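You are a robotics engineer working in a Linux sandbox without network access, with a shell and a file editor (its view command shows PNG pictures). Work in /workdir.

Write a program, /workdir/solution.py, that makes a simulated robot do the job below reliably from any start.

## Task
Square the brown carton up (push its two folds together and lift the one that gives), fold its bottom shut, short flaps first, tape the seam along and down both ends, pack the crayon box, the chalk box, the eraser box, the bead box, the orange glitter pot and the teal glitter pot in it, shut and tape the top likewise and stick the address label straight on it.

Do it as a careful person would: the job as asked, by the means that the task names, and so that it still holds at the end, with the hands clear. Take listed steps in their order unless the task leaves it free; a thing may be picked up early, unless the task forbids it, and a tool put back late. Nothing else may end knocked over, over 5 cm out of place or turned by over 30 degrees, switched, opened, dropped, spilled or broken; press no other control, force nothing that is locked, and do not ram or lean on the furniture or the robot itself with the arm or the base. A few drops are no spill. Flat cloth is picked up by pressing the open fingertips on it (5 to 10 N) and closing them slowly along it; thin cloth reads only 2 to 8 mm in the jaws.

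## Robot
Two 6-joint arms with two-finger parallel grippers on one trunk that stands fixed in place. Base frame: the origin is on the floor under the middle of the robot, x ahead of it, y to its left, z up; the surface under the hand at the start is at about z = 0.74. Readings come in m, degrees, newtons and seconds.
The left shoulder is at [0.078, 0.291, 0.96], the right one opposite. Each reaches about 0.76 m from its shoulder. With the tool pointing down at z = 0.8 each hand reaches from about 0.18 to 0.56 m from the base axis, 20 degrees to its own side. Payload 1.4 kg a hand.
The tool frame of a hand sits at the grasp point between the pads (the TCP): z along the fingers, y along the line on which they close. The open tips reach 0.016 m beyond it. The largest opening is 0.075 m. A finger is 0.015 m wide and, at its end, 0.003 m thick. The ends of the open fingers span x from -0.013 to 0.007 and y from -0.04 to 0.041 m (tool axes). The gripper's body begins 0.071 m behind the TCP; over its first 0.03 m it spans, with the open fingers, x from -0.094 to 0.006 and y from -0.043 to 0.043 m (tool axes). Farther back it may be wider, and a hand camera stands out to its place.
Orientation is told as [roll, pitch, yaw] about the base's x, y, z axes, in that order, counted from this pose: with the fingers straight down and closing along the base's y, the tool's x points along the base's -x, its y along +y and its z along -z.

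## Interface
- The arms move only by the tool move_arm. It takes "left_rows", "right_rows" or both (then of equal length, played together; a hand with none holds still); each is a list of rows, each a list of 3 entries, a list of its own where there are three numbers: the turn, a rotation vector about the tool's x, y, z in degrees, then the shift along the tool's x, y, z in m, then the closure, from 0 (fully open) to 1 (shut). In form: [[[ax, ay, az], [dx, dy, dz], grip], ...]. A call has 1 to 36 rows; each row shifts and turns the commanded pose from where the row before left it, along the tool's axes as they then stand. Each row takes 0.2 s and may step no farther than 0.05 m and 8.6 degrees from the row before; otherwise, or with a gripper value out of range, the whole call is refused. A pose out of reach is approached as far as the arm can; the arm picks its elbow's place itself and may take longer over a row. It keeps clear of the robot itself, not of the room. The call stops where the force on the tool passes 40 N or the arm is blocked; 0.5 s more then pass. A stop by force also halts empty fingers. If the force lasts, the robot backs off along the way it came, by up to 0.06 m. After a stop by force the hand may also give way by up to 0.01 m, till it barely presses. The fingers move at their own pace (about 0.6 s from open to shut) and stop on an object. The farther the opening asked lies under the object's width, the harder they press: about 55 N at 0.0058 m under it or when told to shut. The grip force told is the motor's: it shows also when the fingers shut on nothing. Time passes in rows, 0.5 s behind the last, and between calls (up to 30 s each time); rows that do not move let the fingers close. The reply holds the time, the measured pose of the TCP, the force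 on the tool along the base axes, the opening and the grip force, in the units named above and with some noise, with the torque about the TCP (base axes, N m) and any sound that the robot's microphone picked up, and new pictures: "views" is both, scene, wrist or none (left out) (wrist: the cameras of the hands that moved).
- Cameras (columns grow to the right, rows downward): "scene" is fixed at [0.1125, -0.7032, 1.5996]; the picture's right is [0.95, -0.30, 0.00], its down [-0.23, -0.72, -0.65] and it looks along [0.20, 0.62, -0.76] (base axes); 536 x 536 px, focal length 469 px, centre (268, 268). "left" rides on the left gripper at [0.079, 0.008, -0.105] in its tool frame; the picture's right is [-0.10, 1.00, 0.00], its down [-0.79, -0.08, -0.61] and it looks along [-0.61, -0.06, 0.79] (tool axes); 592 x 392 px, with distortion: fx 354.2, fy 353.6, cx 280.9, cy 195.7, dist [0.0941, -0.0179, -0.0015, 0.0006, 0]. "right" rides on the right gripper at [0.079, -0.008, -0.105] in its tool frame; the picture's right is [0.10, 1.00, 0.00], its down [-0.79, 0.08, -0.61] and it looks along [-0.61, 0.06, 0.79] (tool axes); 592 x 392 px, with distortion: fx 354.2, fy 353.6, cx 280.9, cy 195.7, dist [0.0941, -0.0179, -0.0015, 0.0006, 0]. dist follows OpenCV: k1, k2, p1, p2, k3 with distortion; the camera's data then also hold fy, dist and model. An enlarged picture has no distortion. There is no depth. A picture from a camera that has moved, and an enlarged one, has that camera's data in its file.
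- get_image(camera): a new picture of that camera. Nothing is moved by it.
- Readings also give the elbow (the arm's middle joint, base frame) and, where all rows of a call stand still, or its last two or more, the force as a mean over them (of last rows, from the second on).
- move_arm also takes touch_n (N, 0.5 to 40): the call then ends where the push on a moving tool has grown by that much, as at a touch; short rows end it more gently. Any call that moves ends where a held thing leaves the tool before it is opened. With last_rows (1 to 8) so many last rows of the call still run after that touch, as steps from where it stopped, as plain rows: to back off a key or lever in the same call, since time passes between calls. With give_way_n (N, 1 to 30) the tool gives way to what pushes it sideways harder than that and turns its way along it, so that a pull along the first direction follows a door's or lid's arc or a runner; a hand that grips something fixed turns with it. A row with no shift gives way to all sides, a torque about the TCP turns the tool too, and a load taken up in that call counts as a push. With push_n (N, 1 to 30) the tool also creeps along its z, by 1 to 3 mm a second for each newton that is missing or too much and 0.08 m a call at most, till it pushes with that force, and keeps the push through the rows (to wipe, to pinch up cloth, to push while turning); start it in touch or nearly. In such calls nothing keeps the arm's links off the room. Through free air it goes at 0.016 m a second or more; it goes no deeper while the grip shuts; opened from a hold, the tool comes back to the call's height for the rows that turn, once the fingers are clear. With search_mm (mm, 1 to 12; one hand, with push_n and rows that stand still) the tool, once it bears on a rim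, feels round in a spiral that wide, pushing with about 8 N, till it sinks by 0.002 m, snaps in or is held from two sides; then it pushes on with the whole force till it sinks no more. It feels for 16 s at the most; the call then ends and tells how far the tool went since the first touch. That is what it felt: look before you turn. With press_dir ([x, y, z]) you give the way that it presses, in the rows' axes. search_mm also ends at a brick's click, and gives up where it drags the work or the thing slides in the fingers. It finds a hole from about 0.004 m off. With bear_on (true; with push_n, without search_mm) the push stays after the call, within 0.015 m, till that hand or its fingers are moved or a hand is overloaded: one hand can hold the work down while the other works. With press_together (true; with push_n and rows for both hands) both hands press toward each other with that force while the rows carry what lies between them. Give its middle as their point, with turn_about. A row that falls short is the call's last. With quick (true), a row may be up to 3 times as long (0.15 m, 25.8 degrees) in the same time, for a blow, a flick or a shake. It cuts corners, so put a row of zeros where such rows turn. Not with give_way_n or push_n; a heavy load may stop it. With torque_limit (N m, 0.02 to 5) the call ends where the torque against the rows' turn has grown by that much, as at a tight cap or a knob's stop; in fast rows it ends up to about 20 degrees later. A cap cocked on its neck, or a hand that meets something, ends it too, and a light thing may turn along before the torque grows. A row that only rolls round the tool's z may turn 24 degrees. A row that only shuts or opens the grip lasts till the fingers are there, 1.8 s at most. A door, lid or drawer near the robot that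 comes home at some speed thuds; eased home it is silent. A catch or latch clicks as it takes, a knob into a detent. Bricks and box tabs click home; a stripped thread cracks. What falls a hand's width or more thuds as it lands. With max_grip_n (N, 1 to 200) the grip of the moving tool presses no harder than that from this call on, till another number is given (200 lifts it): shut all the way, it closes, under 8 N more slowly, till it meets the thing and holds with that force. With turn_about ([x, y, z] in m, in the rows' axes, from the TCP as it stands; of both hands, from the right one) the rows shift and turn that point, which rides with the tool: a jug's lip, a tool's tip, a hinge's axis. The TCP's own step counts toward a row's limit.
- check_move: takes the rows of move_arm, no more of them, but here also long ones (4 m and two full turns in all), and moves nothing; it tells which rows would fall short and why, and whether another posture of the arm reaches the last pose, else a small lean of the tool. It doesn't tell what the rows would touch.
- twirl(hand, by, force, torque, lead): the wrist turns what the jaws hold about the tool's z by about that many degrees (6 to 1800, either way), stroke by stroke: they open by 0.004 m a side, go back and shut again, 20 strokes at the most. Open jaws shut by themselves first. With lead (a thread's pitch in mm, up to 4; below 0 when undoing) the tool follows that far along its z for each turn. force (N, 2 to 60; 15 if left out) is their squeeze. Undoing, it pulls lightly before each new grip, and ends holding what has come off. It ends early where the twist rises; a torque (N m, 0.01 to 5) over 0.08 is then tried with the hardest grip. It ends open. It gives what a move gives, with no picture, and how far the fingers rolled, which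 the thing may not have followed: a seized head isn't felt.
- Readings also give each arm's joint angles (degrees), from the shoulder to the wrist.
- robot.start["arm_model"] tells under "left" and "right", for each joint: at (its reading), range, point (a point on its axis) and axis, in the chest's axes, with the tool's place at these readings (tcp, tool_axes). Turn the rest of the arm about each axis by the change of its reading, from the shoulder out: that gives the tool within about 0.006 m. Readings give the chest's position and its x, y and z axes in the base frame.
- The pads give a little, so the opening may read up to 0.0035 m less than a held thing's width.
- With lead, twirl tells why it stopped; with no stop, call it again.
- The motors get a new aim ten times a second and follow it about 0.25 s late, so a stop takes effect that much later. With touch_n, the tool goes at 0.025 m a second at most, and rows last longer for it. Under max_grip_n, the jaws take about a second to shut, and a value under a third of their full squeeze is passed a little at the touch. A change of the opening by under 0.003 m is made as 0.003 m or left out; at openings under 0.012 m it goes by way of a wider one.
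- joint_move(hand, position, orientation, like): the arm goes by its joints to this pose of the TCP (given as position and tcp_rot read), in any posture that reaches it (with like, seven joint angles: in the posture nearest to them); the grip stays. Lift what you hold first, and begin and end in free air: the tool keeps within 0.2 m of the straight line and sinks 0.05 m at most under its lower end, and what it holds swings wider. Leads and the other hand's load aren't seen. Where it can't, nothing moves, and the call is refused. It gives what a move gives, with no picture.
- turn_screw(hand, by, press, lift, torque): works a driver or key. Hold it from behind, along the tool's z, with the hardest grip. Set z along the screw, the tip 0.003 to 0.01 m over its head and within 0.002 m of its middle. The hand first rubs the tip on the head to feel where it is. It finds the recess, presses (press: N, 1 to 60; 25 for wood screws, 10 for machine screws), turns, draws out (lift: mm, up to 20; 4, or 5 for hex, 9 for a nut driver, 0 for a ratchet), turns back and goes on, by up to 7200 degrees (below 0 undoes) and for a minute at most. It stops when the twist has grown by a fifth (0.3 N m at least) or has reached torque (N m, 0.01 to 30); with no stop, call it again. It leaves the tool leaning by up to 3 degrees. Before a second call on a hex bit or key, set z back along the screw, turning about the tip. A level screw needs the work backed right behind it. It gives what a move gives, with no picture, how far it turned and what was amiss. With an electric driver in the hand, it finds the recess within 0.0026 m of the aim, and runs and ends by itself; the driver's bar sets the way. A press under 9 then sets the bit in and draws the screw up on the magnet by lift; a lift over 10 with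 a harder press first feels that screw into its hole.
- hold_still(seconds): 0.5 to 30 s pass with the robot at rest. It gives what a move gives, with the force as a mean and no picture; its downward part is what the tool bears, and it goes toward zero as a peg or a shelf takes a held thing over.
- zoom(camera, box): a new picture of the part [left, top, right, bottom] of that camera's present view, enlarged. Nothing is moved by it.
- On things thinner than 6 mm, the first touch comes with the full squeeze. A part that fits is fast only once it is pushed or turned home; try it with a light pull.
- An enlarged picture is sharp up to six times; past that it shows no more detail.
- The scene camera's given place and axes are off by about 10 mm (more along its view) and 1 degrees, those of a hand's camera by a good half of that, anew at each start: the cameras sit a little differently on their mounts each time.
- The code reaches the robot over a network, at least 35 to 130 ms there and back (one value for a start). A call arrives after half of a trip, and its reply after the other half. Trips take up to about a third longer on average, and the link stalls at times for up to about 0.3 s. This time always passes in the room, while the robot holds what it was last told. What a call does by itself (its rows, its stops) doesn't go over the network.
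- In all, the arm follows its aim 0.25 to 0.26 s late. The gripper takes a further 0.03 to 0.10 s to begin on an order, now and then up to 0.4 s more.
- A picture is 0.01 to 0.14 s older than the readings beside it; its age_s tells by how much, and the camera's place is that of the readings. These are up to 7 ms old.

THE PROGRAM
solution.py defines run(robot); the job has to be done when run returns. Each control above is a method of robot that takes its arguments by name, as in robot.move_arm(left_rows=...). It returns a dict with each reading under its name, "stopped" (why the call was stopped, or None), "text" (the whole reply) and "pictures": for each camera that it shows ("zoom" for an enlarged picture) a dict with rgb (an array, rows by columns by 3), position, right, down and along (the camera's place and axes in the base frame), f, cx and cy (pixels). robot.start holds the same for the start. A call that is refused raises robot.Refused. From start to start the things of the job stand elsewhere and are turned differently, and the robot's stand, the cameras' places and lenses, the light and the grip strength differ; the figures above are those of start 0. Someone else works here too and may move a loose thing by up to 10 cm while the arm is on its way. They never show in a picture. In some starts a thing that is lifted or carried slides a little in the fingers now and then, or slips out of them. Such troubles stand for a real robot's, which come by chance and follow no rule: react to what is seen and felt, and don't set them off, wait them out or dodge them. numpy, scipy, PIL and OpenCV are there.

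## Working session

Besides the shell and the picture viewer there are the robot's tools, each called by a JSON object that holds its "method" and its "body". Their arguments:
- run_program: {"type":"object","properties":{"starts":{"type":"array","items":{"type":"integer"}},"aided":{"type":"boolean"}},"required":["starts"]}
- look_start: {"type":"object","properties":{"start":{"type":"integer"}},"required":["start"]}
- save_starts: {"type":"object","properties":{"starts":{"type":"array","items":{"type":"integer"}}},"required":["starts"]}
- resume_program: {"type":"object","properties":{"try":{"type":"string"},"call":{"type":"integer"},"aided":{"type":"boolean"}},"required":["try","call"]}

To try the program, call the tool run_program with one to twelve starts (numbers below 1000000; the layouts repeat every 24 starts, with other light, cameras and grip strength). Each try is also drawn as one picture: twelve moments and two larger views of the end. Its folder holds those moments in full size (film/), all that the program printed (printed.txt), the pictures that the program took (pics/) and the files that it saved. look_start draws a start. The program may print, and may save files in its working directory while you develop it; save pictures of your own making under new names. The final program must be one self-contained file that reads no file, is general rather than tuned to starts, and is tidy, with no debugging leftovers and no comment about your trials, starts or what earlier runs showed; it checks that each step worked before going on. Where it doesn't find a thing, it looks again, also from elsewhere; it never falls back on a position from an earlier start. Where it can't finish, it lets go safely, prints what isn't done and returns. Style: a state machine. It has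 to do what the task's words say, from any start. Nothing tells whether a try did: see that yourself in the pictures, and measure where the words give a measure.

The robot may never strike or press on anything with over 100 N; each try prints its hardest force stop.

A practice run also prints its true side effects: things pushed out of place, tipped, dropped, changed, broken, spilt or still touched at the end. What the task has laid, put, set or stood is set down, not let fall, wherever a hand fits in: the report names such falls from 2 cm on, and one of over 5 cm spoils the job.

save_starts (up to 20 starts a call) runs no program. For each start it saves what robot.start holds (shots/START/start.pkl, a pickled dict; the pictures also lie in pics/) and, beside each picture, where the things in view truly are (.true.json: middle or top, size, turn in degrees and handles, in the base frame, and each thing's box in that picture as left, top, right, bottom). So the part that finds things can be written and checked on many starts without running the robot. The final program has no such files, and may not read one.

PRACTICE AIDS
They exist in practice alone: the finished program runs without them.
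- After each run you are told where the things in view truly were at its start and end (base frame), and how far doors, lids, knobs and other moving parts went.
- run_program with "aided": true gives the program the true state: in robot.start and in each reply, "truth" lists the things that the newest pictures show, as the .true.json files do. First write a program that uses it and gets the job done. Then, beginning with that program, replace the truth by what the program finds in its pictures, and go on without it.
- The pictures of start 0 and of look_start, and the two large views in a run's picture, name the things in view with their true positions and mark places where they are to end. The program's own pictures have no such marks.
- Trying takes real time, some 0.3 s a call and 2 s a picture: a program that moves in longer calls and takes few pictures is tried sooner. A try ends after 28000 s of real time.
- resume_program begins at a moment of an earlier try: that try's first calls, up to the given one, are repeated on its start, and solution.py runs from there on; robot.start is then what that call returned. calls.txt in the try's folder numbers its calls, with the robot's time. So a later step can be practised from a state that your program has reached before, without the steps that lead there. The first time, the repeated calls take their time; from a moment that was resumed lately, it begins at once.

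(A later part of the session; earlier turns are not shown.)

View /workdir/tmp/m.png

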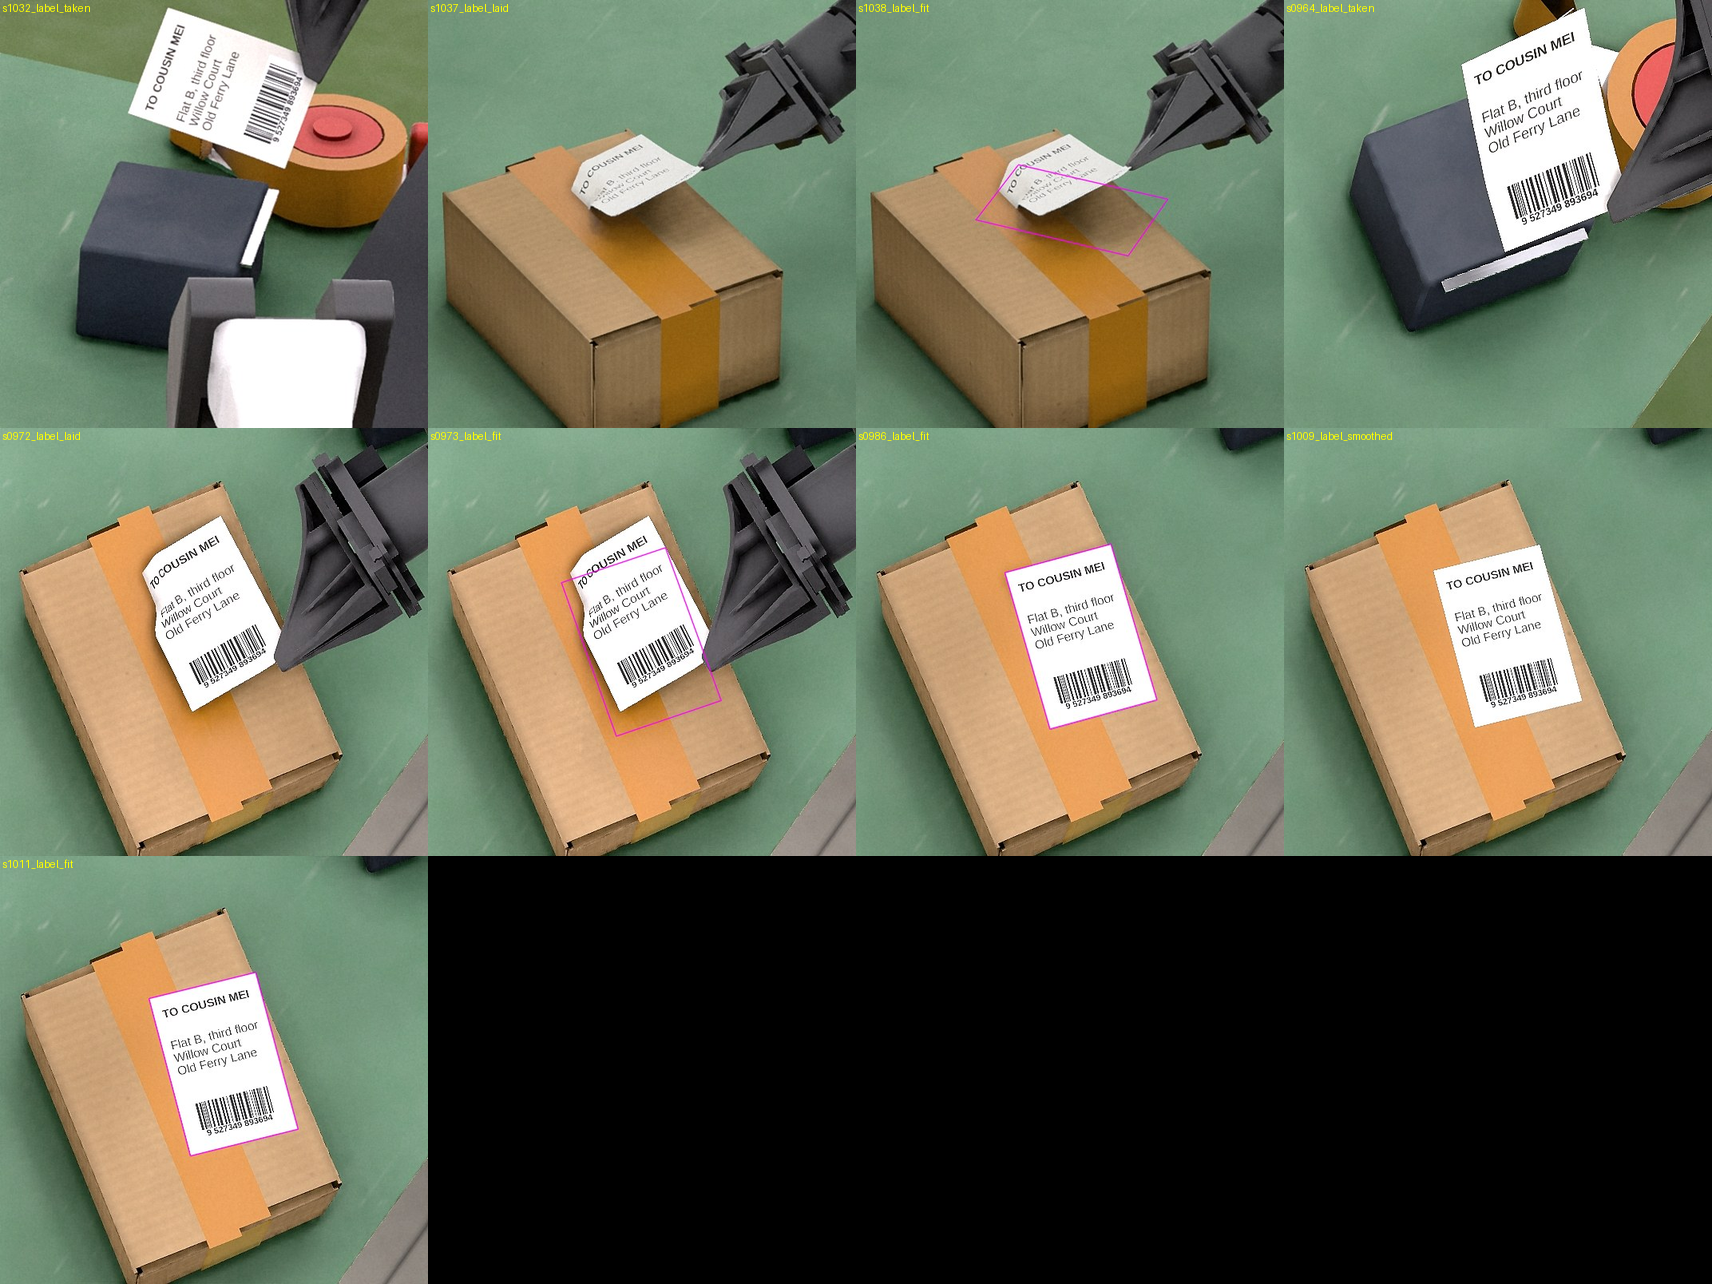

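```bash
cd /workdir && wc -l src/*.py && cat src/c_cam.py && cat src/d_body.py
```

```text
   160 src/a_head.py
   248 src/b_arm.py
   158 src/c_cam.py
   462 src/d_body.py
   172 src/e_flat.py
    72 src/f_carton.py
   241 src/g1_square.py
   242 src/g2_flaps.py
   175 src/g3_tape.py
    32 src/g4_turn.py
   190 src/g5_pack.py
   153 src/g6_label.py
   449 src/g7_see.py
   477 src/h_job.py
  3231 total

# ---------------------------------------------------------------- pictures

TABLE_GREEN = vec(115, 150, 122)


class Camera:
    """A picture with the pose and the lens of the camera that took it."""

    def __init__(self, picture):
        self.rgb = np.asarray(picture["rgb"], np.float32)
        turn = np.column_stack([picture["right"], picture["down"], picture["along"]])
        self.pose = Pose(np.array(picture["position"], float), Rotation.from_matrix(turn).as_matrix())
        self.f = vec(picture["f"], picture.get("fy", picture["f"]))
        self.c = vec(picture["cx"], picture["cy"]) - 0.5
        self.dist = np.array(picture.get("dist", np.zeros(5)), float)
        self.clear = np.ones(self.rgb.shape[:2], np.uint8)

    def placed(self, pose):
        other = object.__new__(Camera)
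        other.__dict__.update(self.__dict__, pose=pose)
        return other

    def bend(self, n):
        k1, k2, p1, p2, k3 = self.dist
        x, y = n[..., 0], n[..., 1]
        r2 = np.minimum(x * x + y * y, 2.0)
        k = 1 + r2 * (k1 + r2 * (k2 + r2 * k3))
        return np.stack([x * k + 2 * p1 * x * y + p2 * (r2 + 2 * x * x),
                         y * k + p1 * (r2 + 2 * y * y) + 2 * p2 * x * y], -1)

    def project(self, points):
        local = self.pose.local(points)
        return self.bend(local[..., :2] / np.maximum(local[..., 2:], 1e-3)) * self.f + self.c

    def rays(self, pixels):
        goal = (np.asarray(pixels, float) - self.c) / self.f
        n = goal.copy()
        for _ in range(6):
            n += goal - self.bend(n)
        return np.concatenate([n, np.ones_like(n[..., :1])], -1) @ self.pose.R.T

    def at_height(self, pixels, z):
        d = self.rays(pixels)
        return self.pose.p + d * ((z - self.pose.p[2]) / d[..., 2:])

    def shows(self, pixels, border=2):
        rows, columns = self.rgb.shape[:2]
        u, v = pixels[..., 0], pixels[..., 1]
        return (u > border) & (u < columns - 1 - border) & (v > border) & (v < rows - 1 - border)

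    def sample(self, pixels, image=None):
        image = np.asarray(self.rgb if image is None else image, np.float32)
        grid = np.clip(pixels, -1e4, 1e4).astype(np.float32)
        flat = grid.ndim == 2
        grid = grid[None] if flat else grid
        values = cv2.remap(image, grid[..., 0], grid[..., 1], cv2.INTER_LINEAR,
                           borderMode=cv2.BORDER_REPLICATE)
        return values[0] if flat else values

    def smooth(self, sigma=0.7):
        return cv2.GaussianBlur(self.rgb, (0, 0), sigma)

    def hide(self, middles, radii):
        """Mark what these balls cover as unseen."""
        depths = self.pose.local(middles)[:, 2]
        for pixel, depth, radius in zip(self.project(middles), depths, radii):
            if depth > radius + .025:
                cv2.circle(self.clear, (int(pixel[0]), int(pixel[1])), int(self.f[0] * radius / depth), 0, -1)

    def confine(self, corners):
        """Mark what lies beyond an outline on the table as unseen."""
        rows, columns = self.clear.shape
        pixels = np.stack(np.meshgrid(np.arange(1.5, columns, 4), np.arange(1.5, rows, 4)), -1)
        within = (inside(corners, self.at_height(pixels, TABLE)) > 0) & (self.rays(pixels)[..., 2] < 0)
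        self.clear &= cv2.resize(within.astype(np.uint8), (columns, rows), interpolation=cv2.INTER_NEAREST)
        return self

    def colours(self, points):
        """The colours at points, and which of them are seen."""
        pixels = self.project(points)
        seen = self.shows(pixels) & (self.pose.local(points)[..., 2] > .02) & (self.sample(pixels, self.clear) > .5)
        return self.sample(pixels, self.smooth(.6)), seen


def hsv(rgb):
    """Hue in degrees, saturation from 0 to 1 and value from 0 to 255."""
    pixels = np.asarray(rgb, np.float32)
    converted = cv2.cvtColor(pixels.reshape(1, -1, 3), cv2.COLOR_RGB2HSV).reshape(pixels.shape)
    return converted[..., 0], converted[..., 1], converted[..., 2]


def coloured(rgb, hues, saturations, values=(0, 999)):
    h, s, v = hsv(rgb)
    return (((h - hues[0]) % 360 <= hues[1] - hues[0]) & (s >= saturations[0]) & (s <= saturations[1])
            & (v >= values[0]) & (v <= values[1]))


def is_table(rgb):
    return coloured(rgb, (100, 170), (.11, .45), (35, 999))


def is_board(rgb):
    return coloured(rgb, (20, 46), (.25, .56), (110, 999))


def colour_gains(rgb, before=None):
    """The gains that give the table its usual green. Those from before stay where too little of it shows."""
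    table = coloured(rgb, (98, 178), (.13, .4), (70, 999))
    if table.mean() < .08:
        return before
    gains = TABLE_GREEN / np.median(rgb[table], 0)
    return gains if before is None or table.mean() > .35 or np.ptp(np.log(gains / before)) < .12 else before


def grid(low, high, step, z):
    """Points on a level plane: rows run along x, columns along y."""
    x, y = np.meshgrid(np.arange(low[0], high[0], step), np.arange(low[1], high[1], step), indexing="ij")
    return np.stack([x, y, np.full_like(x, z)], -1)


Edges = namedtuple("Edges", "points pixels normals")


def find_edges(camera, points, along, outward, reach, judge):
    """Where a model's edge points really lie in a picture, sought across the edge.

    `judge(inner, near_inner, near_outer, outer)` gets the colours on both sides of each place and
    rates it. Returns which points were found, their pixels and the edges' normals in the picture.
    """
    pixels = camera.project(points)
    tangents = camera.project(points + along * 1e-3) - pixels
    normals = tangents[:, ::-1] * vec(-1, 1) / (np.linalg.norm(tangents, axis=1, keepdims=True) + 1e-9)
    normals *= np.sign(((camera.project(points + outward * 1e-3) - pixels) * normals).sum(1))[:, None]
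    offsets = np.arange(-reach - 4, reach + 4.01, 0.5)
    spots = pixels[:, None] + offsets[None, :, None] * normals[:, None]
    colours = camera.sample(spots, camera.smooth())
    rating = judge(colours[:, :-16], colours[:, 7:-9], colours[:, 9:-7], colours[:, 16:])
    rating = np.where(camera.shows(spots[:, 8:-8], 5), rating, 0)
    rows = np.arange(len(points))
    best = rating.argmax(1)
    found = (rating[rows, best] > 0) & (best > 0) & (best < rating.shape[1] - 1)
    best = np.clip(best, 1, rating.shape[1] - 2)
    a, b, c = (rating[rows, best + k] for k in (-1, 0, 1))
    between = np.clip(.5 * (a - c) / np.minimum(a - 2 * b + c, -1e-6), -.5, .5)
    return found, pixels + (offsets[8:-8][best] + .5 * between)[:, None] * normals, normals


def edge_misfit(camera, edges, frame=BASE):
    return ((camera.project(frame @ edges.points) - edges.pixels) * edges.normals).sum(1)


def strokes(segments):
    """Points, directions and outward directions along segments (start, end, outward, count)."""
    points = np.vstack([np.linspace(a, b, n) for a, b, _, n in segments])
    along = np.vstack([[unit(np.subtract(b, a))] * n for a, b, _, n in segments])
    return points, along, np.vstack([[out] * n for _, _, out, n in segments]).astype(float)


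# ---------------------------------------------------------------- moving and looking

STAND = block(BASE, (-.16, -.44, .5), (.16, .44, .935))
MAST = block(BASE, (-.16, -.05, .8), (-.03, .05, 1.7))
CLUTTER = block(BASE, (.15, -1, .5), (1.2, 1, .80))
PARKING = {"left": (55, 75, 95, 115), "right": (-77, -95, -115)}
TABLE_TOP = block(BASE, (.15, -1, .5), (1.2, 1, TABLE))
HAND_ROOM, STAND_ROOM, FREE_AIR = .025, .016, .022
FREE = np.zeros(3)
SIGHT = unit(vec(0, -.15, 1))
ATTITUDES = np.array([pointing(toward, tilt, roll) for toward in range(-120, 121, 20) for tilt in (12, 24, 36, 48, 60, 72)
                      for roll in range(-180, 180, 30)])


def crowding(rooms, enough=18):
    """The cost of the poses on a way (last axis) that have less than enough room."""
    return (np.maximum(enough - rooms, 0) ** 2).sum(-1)


def smoothest(rooms, costs=0.0):
    """One attitude for each row of rooms, with room in each and little turning between them."""
    turns = np.degrees(np.arccos(np.clip((np.einsum("aij,bij->ab", ATTITUDES, ATTITUDES) - 1) / 2, -1, 1)))
    total, choices = 30 * ATTITUDES[:, 2, 2], []
    for cost in crowding(rooms[:, :, None]) + costs:
        steps = total + .04 * turns ** 2
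        choices.append(steps.argmin(1))
        total = steps.min(1) + cost
    chosen = [total.argmin()]
    for choice in choices[:0:-1]:
        chosen.insert(0, choice[chosen[0]])
    log("  attitudes", ints([r[c] for r, c in zip(rooms, chosen)]), ints(100 * ATTITUDES[chosen[0], :, 2]), ints(100 * ATTITUDES[chosen[-1], :, 2]))
    return ATTITUDES[chosen]


class Body:
    """Both arms and the cameras, worked in true coordinates."""

    def __init__(self, robot):
        self.robot = robot
        self.arms = {hand: Arm(hand, robot.start) for hand in HANDS}
        self.left, self.right = self.arms["left"], self.arms["right"]
        self.scene = Camera(robot.start["pictures"]["scene"])
        self.scene_error = BASE
        self.gains = {name: colour_gains(Camera(picture).rgb) for name, picture in robot.start["pictures"].items()}
        self.things, self.heard = {}, ""
        self.random = np.random.default_rng(1)
        self.parks = {hand: self.parking(hand) for hand in HANDS}

    def parking(self, hand):
        """The pose beside the robot in which an arm hides least of the work from the scene camera."""
        arm = self.arms[hand]
        points = np.vstack([grid(*area).reshape(-1, 3) for area in (
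            ((.25, -.45), (.75, .55), .04, TABLE), ((.28, -.2), (.64, .22), .03, TABLE), ((.36, -.17), (.58, .07), .03, .93))])
        poses = {toward: Pose(arm.foot + vec(.31 * cos(toward), .31 * sin(toward), .031), rot(Z, toward - 15 * SIDE[hand]) @ DOWN)
                 for toward in PARKING[hand]}
        return poses[min(poses, key=lambda toward: self.hidden(hand, arm.angles(poses[toward]), points) + .0004 * abs(toward))]

    def hidden(self, hand, q, points):
        """The part of these points that an arm hides from the scene camera."""
        eye = self.scene.pose.p
        middles, radii = self.arms[hand].balls(q[None])
        return (np.linalg.norm(np.cross(unit(points - eye)[:, None], middles[0] - eye), axis=-1) < radii).any(1).mean()

    def read(self, reply):
        for arm in self.arms.values():
            arm.read(reply)
        self.heard += "".join(re.findall("heard:.*", reply["text"]))
        return reply

    def other(self, hand):
        return self.right if hand == "left" else self.left

    def play(self, paths, **options):
        """Run rows of (motor angles, grip, force) for one or both hands.

        Each joint is told a little more than wanted, to make up for its friction."""
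        count = max(len(path) for path in paths.values())
        commands = {hand: [] for hand in paths}
        for hand, path in paths.items():
            arm = self.arms[hand]
            aim, lead = arm.aim, arm.lead
            for q, grip, force in list(path) + [path[-1]] * (count - len(path)):
                pushed = np.clip(lead + 4 * (q - aim), np.minimum(lead, -FRICTION), np.maximum(lead, FRICTION))
                aim, lead, bias = q, pushed, arm.bias_for(q, force)
                p, R, _, _ = chain(hand, np.clip(aim + lead + bias, LIMITS[:, 0] + .5, LIMITS[:, 1] - .5))
                commands[hand].append((Pose(p[0], R[0]), grip, aim, lead, bias, force))
        steps, origins = {hand: [] for hand in paths}, []
        for k in range(count):
            spans = {hand: (commands[hand][k - 1][0] if k else self.arms[hand].sent, commands[hand][k][0])
                     for hand in paths}
            parts = int(max(max(norm(b.p - a.p) / .0495, norm(rotvec(a.R.T @ b.R)) / 8.5)
                            for a, b in spans.values())) + 1
            origins += [k] * parts
            for hand, (a, b) in spans.items():
                steps[hand] += [(a.toward(b, (n + 1) / parts),) + commands[hand][k][1:] for n in range(parts)]
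        for first in range(0, len(origins), 36):
            stopped = self.send({hand: rows[first:first + 36] for hand, rows in steps.items()}, options)
            if stopped:
                harmless = re.search(r"row (\d+).*(the held thing left|short by 0\.00)", stopped)
                if not harmless or any(self.arms[hand].held and self.arms[hand].width < .01 for hand in paths):
                    raise Trouble(stopped[:100])
                done = origins[min(first + int(harmless[1]), len(origins)) - 1] + ("short" in harmless[2])
                if done < count:
                    self.play({hand: path[min(done, len(path) - 1):] for hand, path in paths.items()}, **options)
                return

    def send(self, steps, options):
        """One call of the robot; gives the reason if it ended early."""
        arguments = dict(options)
        for hand, rows in steps.items():
            arm = self.arms[hand]
            arguments[hand + "_rows"] = []
            for pose, arm.grip, arm.aim, arm.lead, arm.bias, arm.force in rows:
                step = arm.sent.inverse() @ pose
                arguments[hand + "_rows"].append([rotvec(step.R).tolist(), step.p.tolist(), float(arm.grip)])
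                arm.sent = pose
        reply = self.read(self.robot.move_arm(**arguments))
        stopped = reply["stopped"] or next((line for line in reply["text"].splitlines() if "out of reach" in line), None)
        if stopped:
            self.left.astray = self.right.astray = True
            for hand in steps:
                arm = self.arms[hand]
                arm.sent, arm.aim, arm.force = read_pose(reply, hand), arm.q, np.zeros(3)
                arm.lead = arm.bias = np.zeros(6)
        return stopped

    def move(self, left=None, right=None, speed=.15, spin=35, **options):
        """Take the hands through poses in straight lines, in step with each other.

        An entry is a pose, a grip, a force to press with, or a tuple of these."""
        ways = {hand: way if isinstance(way, list) else [way]
                for hand, way in (("left", left), ("right", right)) if way is not None}
        paths = {hand: [] for hand in ways}
        now = {hand: [self.arms[hand].aimed, self.arms[hand].grip, self.arms[hand].force] for hand in ways}
        for k in range(max(len(way) for way in ways.values())):
            goals = {hand: list(now[hand]) for hand in ways}
            for hand, way in ways.items():
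                entry = way[min(k, len(way) - 1)]
                for part in entry if type(entry) is tuple else [entry]:
                    goals[hand][0 if isinstance(part, Pose) else 1 + np.ndim(part)] = part
            rows = int(max(max(norm(goals[hand][0].p - now[hand][0].p) / speed,
< truncated lines 317-367 >
...:
                return

    def shove(self, lefts, rights, pushes):
        """Push a thing through poses with a fingertip of each hand, ever harder while they lag."""
        forces = np.full((2, 1), 1.5)
        for k in [*range(1, len(lefts)), *[-1] * 12]:
            self.move(*zip((lefts[k], rights[k]), forces * pushes[k]), speed=.05, spin=20); arms("shove %s" % forces.ravel().round(1))
            lags = -dot(vec(self.left.lag, self.right.lag), pushes[k])
            if k < 0 and lags.sum() < .002:
                return
            forces = (forces + 130 * lags[:, None]).clip(0, 8)

    def shut(self, hand, force=200):
        """Close the jaws with at most this force, and wait until they are at rest."""
        for _ in range(4):
            before = self.arms[hand].width
            self.move(**{hand: [1] * 3}, max_grip_n=force)
            if before - self.arms[hand].width < .001:
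                return

    def wait(self, seconds):
        self.read(self.robot.hold_still(seconds=seconds))

    def clearance(self, hand, q, obstacles, partner=None, width=None, touched=(), force=FREE):
        """For each row of motor angles, the least distance of the arm and its load from things.

        Only the fingertips may meet what is `touched`; `partner` is the other arm's motor angles."""
        arm, other = self.arms[hand], self.other(hand)
        middles, radii = arm.balls(q, width)
        gaps = [(distance_to(box, middles) - radii).min(1) for box in obstacles]
        gaps += [np.delete(distance_to(box, middles) - radii, TIP_BALLS, 1).min(1) + .004 for box in touched]
        slim = np.minimum(radii, .022)
        slim[HAND_BALLS] += STAND_ROOM
        gaps += [(distance_to(box, middles[:, 4:]) - slim[4:]).min(1) for box in (STAND, MAST)]
        own = np.linalg.norm(middles[:, LINKS:, None] - middles[:, None, :3], axis=-1)
        gaps.append((own - radii[LINKS:, None] - radii[:3]).min((1, 2)) - .04)
        if partner is not None:
            mine, my_radii = arm.claim(q, middles, radii, force)
            theirs, their_radii = other.claim(partner, *other.balls(partner), other.force)
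            apart = np.linalg.norm(mine[:, :, None] - theirs[0], axis=-1)
            gaps.append((apart - my_radii[:, None] - their_radii).min((1, 2)) - HAND_ROOM)
        return np.min(gaps, 0)

    def ease(self, hand, poses, obstacles=(), **more):
        """For a stack of poses: the room at each, in degrees or millimetres, whichever is less."""
        q = self.arms[hand].angles(poses)
        room = room_in_joints(q)
        hopeful = room > -5
        if hopeful.any():
            room[hopeful] = np.minimum(room[hopeful], 1000 * self.clearance(hand, q[hopeful], obstacles, **more) + 5)
        return room

    def easiest(self, hand, ways, obstacles=(), **more):
        """For ways of equally many poses: the least room on each."""
        poses = stack([pose for way in ways for pose in way])
        return self.ease(hand, poses, obstacles, **more).reshape(len(ways), -1).min(1)

    def rooms(self, hand, points, obstacles, touched):
        """The room for shut fingertips at each point (rows) in each attitude; `touched` has a list for each point."""
        return np.array([self.ease(hand, tip_at(point, ATTITUDES), obstacles, width=0, touched=there)
                         for point, there in zip(points, touched)])

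    def attitude(self, hand, points, obstacles, touched, partners, upright=30, force=FREE):
        """The tool axes with the most room for shut fingertips at these points, wherever the other arm is."""
        rooms = self.rooms(hand, points, obstacles, touched)
        chosen = np.argsort(-np.min(rooms, 0))[:250]
        rooms = [room[chosen] for room in rooms] + [
            self.ease(hand, tip_at(point, ATTITUDES[chosen]), width=0, partner=q, force=force)
            for q in partners for point in points[1:]]
        best = np.argmin(crowding(np.transpose(rooms)) + upright * ATTITUDES[chosen, 2, 2])
        log("  attitude", hand, ints(np.array(rooms)[:, best]), ints(100 * ATTITUDES[chosen[best], :, 2]))
        return ATTITUDES[chosen[best]]

    @property
    def outlines(self):
        """What a hand in free air keeps away from."""
        return [CLUTTER, *(getattr(thing, "hull", thing) for thing in self.things.values())]

    @property
    def surroundings(self):
        """All things but the carton."""
        return [thing for name, thing in self.things.items() if name != "carton"]

    @property
    def solids(self):
        """The same in detail, for a hand that is in among it."""
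        return [TABLE_TOP, *(part for thing in self.things.values() for part in getattr(thing, "panels", [thing]))]

    def way_out(self, hand, q, width=None):
        """Motor angles of a short straight way from these angles into free air."""
        arm, more = self.arms[hand], dict(partner=self.other(hand).q, width=width)
        if self.clearance(hand, q[None], self.outlines, **more)[0] > FREE_AIR:
            return q[None]
        pose, count = arm.pose_at(q), 1500
        mix, scatter, length = self.random.uniform((0, 0, .015), (1, 1, .2), (count, 3)).T[:, :, None]
        shift = length * unit(mix * Z - (1 - mix) * pose.R[:, 2] + .5 * scatter * self.random.normal(size=(count, 3)))
        turn = 2.5 * length * scatter * self.random.normal(size=(count, 3))

        def angles(chosen, parts):
            R = Rotation.from_rotvec((turn[chosen, None] * parts[:, None] ** 2).reshape(-1, 3)).as_matrix()
            tips = pose @ TIP + (shift[chosen, None] * parts[:, None]).reshape(-1, 3)
            return arm.angles(tip_at(tips, R @ pose.R))

        least_room = min(3.0, room_in_joints(q))
        ends = angles(np.arange(count), np.ones(1))
        lack = np.maximum(FREE_AIR - self.clearance(hand, ends, self.outlines, **more),
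                          .01 * (least_room - room_in_joints(ends))).clip(0)
        cost = length[:, 0] + .1 * np.linalg.norm(turn, axis=1) + 20 * lack
        chosen, parts = np.argsort(cost)[:160], np.linspace(0, 1, 11)
        ways = angles(chosen, parts)
        gaps = self.clearance(hand, ways, self.solids, **more).reshape(len(chosen), -1)
        wanted = np.minimum(.015, gaps[:, :1] + .25 * length[chosen] * parts)
        lack = np.maximum(wanted - gaps, .01 * (least_room - room_in_joints(ways).reshape(gaps.shape))).max(1)
        best = np.argmin(cost[chosen] + 20 * lack)
        if lack[best] > .004 or cost[chosen[best]] > .25: log("way_out", hand, "lack %.3f cost %.2f start %.3f" % (lack[best], cost[chosen[best]], gaps[0, 0]))
        return ways.reshape(len(chosen), -1, 6)[best]

    def route(self, hand, start, goal, width=None):
        """Motor angles of a way through free air: straight, or by one or two stops."""
        more = dict(obstacles=self.outlines, partner=self.other(hand).q, width=width)
        ends = np.array([start, goal])
        at_ends = self.clearance(hand, ends, **more) - .003
        room = min(3.0, *room_in_joints(ends))

        def shortfall(stops):
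            q = np.vstack([np.linspace(a, b, int(np.abs(b - a).max() / 2.5) + 2) for a, b in zip(stops, stops[1:])])
            wanted = np.minimum(.03, (at_ends + .0007 * np.abs(q[:, None] - ends).max(-1)).min(1))
            return max((wanted - self.clearance(hand, q, **more)).max(), .01 * (room - room_in_joints(q).min()))

        ways = [[start, goal]]
        for k in range(400):
            spread = vec(20, 22, 22, 25, 18, 10) * (.2 + k / 200)
            parts = [self.random.uniform(.15, .85)] if k % 2 else [.15, .85]
            lifted = spread * (self.random.normal(size=6) - vec(0, .7, .2, .3, 0, 0))
            ways.append([start] + [start + part * (goal - start) + lifted
                                   + .4 * spread * self.random.normal(size=6) for part in parts] + [goal])
        ways.sort(key=lambda stops: sum(norm((b - a) * vec(2, 2, 2, 1, 1, .5)) for a, b in zip(stops, stops[1:])))
        best, least = None, np.inf
        for k in range(1200):
            stops = ways[k] if k < len(ways) else [start, *(
                stop + 5 * self.random.normal(size=6) for stop in (best if len(best) > 2 else ways[1])[1:-1]), goal]
            lack = shortfall(stops)
            if lack < least:
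                best, least = stops, lack
            if least <= .00001 * k:
                return best
        raise Trouble(f"no free way for the {hand} arm")

    def leave(self, hand):
        """Draw the hand out from among things."""
        self.follow(hand, [(self.way_out(hand, self.arms[hand].aim), .45, self.arms[hand].grip)])

    def regain(self, hand):
        """Rows are steps from the commanded pose, which is only roughly known after a stop. So name it outright."""
        arm = self.arms[hand]
        self.leave(hand)
        turn = Rotation.from_matrix(arm.sent.R @ DOWN).as_euler("xyz", degrees=True)
        with suppress(self.robot.Refused):
            reply = self.robot.joint_move(hand=hand, position=arm.sent.p.tolist(), orientation=turn.tolist(), like=arm.joints)
            arm.astray = bool(self.read(reply)["stopped"])

    def travel(self, hand, pose, grip=None, pace=1.0):
        """Go to a pose through free air, round whatever is in the way."""
        arm = self.arms[hand]
        if arm.astray:
            self.regain(hand)
        goal = arm.angles(pose)
        if room_in_joints(goal) < -3:
            raise Trouble(f"the {hand} arm cannot reach")
        width = None if grip is None else WIDEST * (1 - grip)
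        out, into = self.way_out(hand, arm.aim), self.way_out(hand, goal, width)[::-1]
        across = self.route(hand, out[-1], into[0], None if grip is None else max(width, arm.width))
        grip = arm.grip if grip is None else grip
        self.follow(hand, [(out, .45, arm.grip), (np.array(across), pace, grip), (into, .45, grip)])

    def follow(self, hand, legs):
        """Run legs of (stops, pace, grip), straight in the motors' angles from stop to stop."""
        path = []
        for stops, pace, grip in legs:
            if len(stops) < 2:
                continue
            q = np.vstack([np.linspace(a, b, 12, endpoint=False) for a, b in zip(stops, stops[1:])] + [stops[-1]])
            p, R, _, _ = chain(hand, q)
            turns = Rotation.from_matrix(R[:-1].transpose(0, 2, 1) @ R[1:]).magnitude()
            rows = np.max([np.linalg.norm(np.diff(p, axis=0), axis=1) / .042, np.degrees(turns) / 7.5,
                           np.abs(np.diff(q, axis=0)).max(1) / 11], 0) / pace
            rows = np.r_[0, np.cumsum(rows)]
            times = np.r_[np.linspace(0, rows[-1], int(rows[-1]) + 2)[1:], rows[-1]]
            path += [(vec(*(np.interp(t, rows, joint) for joint in q.T)), grip, FREE) for t in times]
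        if path:
            self.play({hand: path})

    def approach(self, hand, pose, grip=None, back=.05):
        """Travel to where a straight run along the fingers leads to the pose."""
        self.travel(hand, drawn_back(pose, back), grip)
        self.settle(hand)

    def park(self, *hands):
        for hand in hands:
            if norm(self.arms[hand].aimed.p - self.parks[hand].p) > .03:
                self.travel(hand, self.parks[hand])

    def eye(self, hand):
        """The true pose of a hand's camera in the tool's axes."""
        arm = self.arms[hand]
        return Pose(arm.mount.p + arm.errors[16:19], from_rotvec(arm.errors[19:22]) @ arm.mount.R)

    def picture(self, name, box=None):
        """A picture, or an enlarged part of one, in the table's usual colours and with the camera's true pose."""
        if box is None:
            camera = Camera(self.robot.get_image(camera=name)["pictures"][name])
        else:
            camera = Camera(self.robot.zoom(camera=name, box=[int(side) for side in box])["pictures"]["zoom"])
        self.gains[name] = colour_gains(camera.rgb, self.gains[name])
        if self.gains[name] is not None:
            camera.rgb = camera.rgb * self.gains[name].astype(np.float32)
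        camera.pose = self.scene_error @ camera.pose if name == "scene" else self.arms[name].pose @ self.eye(name)
        for arm in self.arms.values():
            middles, radii = arm.balls(arm.q[None])
            camera.hide(middles[0], radii)
        return camera

    def look(self, around, size=.25):
        """The scene camera's picture, enlarged round a point."""
        seen = self.scene.placed(self.scene_error @ self.scene.pose)
        rows, columns = seen.clear.shape
        half = min(seen.f[0] * size / norm(around - seen.pose.p), rows / 2 - 1)
        u, v = np.clip(seen.project(around), half, vec(columns, rows) - half - 1)
        return self.picture("scene", (u - half, v - half, u + half, v + half))

    def overview(self):
        """The scene camera's whole picture at twice its size, pieced together from four."""
        v, u = (side // 2 for side in self.scene.clear.shape)
        pieces = [[self.picture("scene", (left, top, left + u, top + v)) for left in (0, u)] for top in (0, v)]
        camera = pieces[0][0]
        camera.rgb, camera.clear = (np.vstack([np.hstack([getattr(piece, part) for piece in row]) for row in pieces])
                                    for part in ("rgb", "clear"))
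        return camera

    def viewpoint(self, hand, target, distance, R):
        """The tool pose with these axes whose camera has the target over the fingertips."""
        return Pose(target - R @ (self.eye(hand) @ (distance * SIGHT)), R)

    def lookout(self, hand, target, distance, side=Z):
        """The tool pose from which a hand's camera sees a target, from as near and as much from one side as the arm easily gets."""
        arm, views = self.arms[hand], []
        for farther in (0, .25, .5, .8):
            poses = self.viewpoint(hand, target, distance * (1 + farther), ATTITUDES)
            rooms = self.ease(hand, poses, self.outlines, partner=self.other(hand).q)
            costs = (crowding(rooms[:, None], 28) + 300 * ATTITUDES @ self.eye(hand).R @ SIGHT @ unit(side)
                     + .15 * np.abs(arm.angles(poses) - arm.aim).sum(1) + 500 * farther)
            views.append((costs.min(), Pose(poses.p[costs.argmin()], poses.R[costs.argmin()])))
        return min(views, key=lambda view: view[0])[1]

    def view(self, hand, target, distance=.28, side=Z):
        self.travel(hand, self.lookout(hand, target, distance, side), 0)
        self.wait(.5)
        return self.picture(hand)

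    @property
    def idle(self):
        """The hands that neither hold nor press anything."""
        return [hand for hand, arm in self.arms.items() if arm.held is None and not arm.pinching and not arm.force.any()]

    def unblock(self, points):
        """Park the idle hands that hide some of these points from the scene camera."""
        for hand in self.idle:
            if self.hidden(hand, self.arms[hand].q, points) > .08:
                self.park(hand)
```

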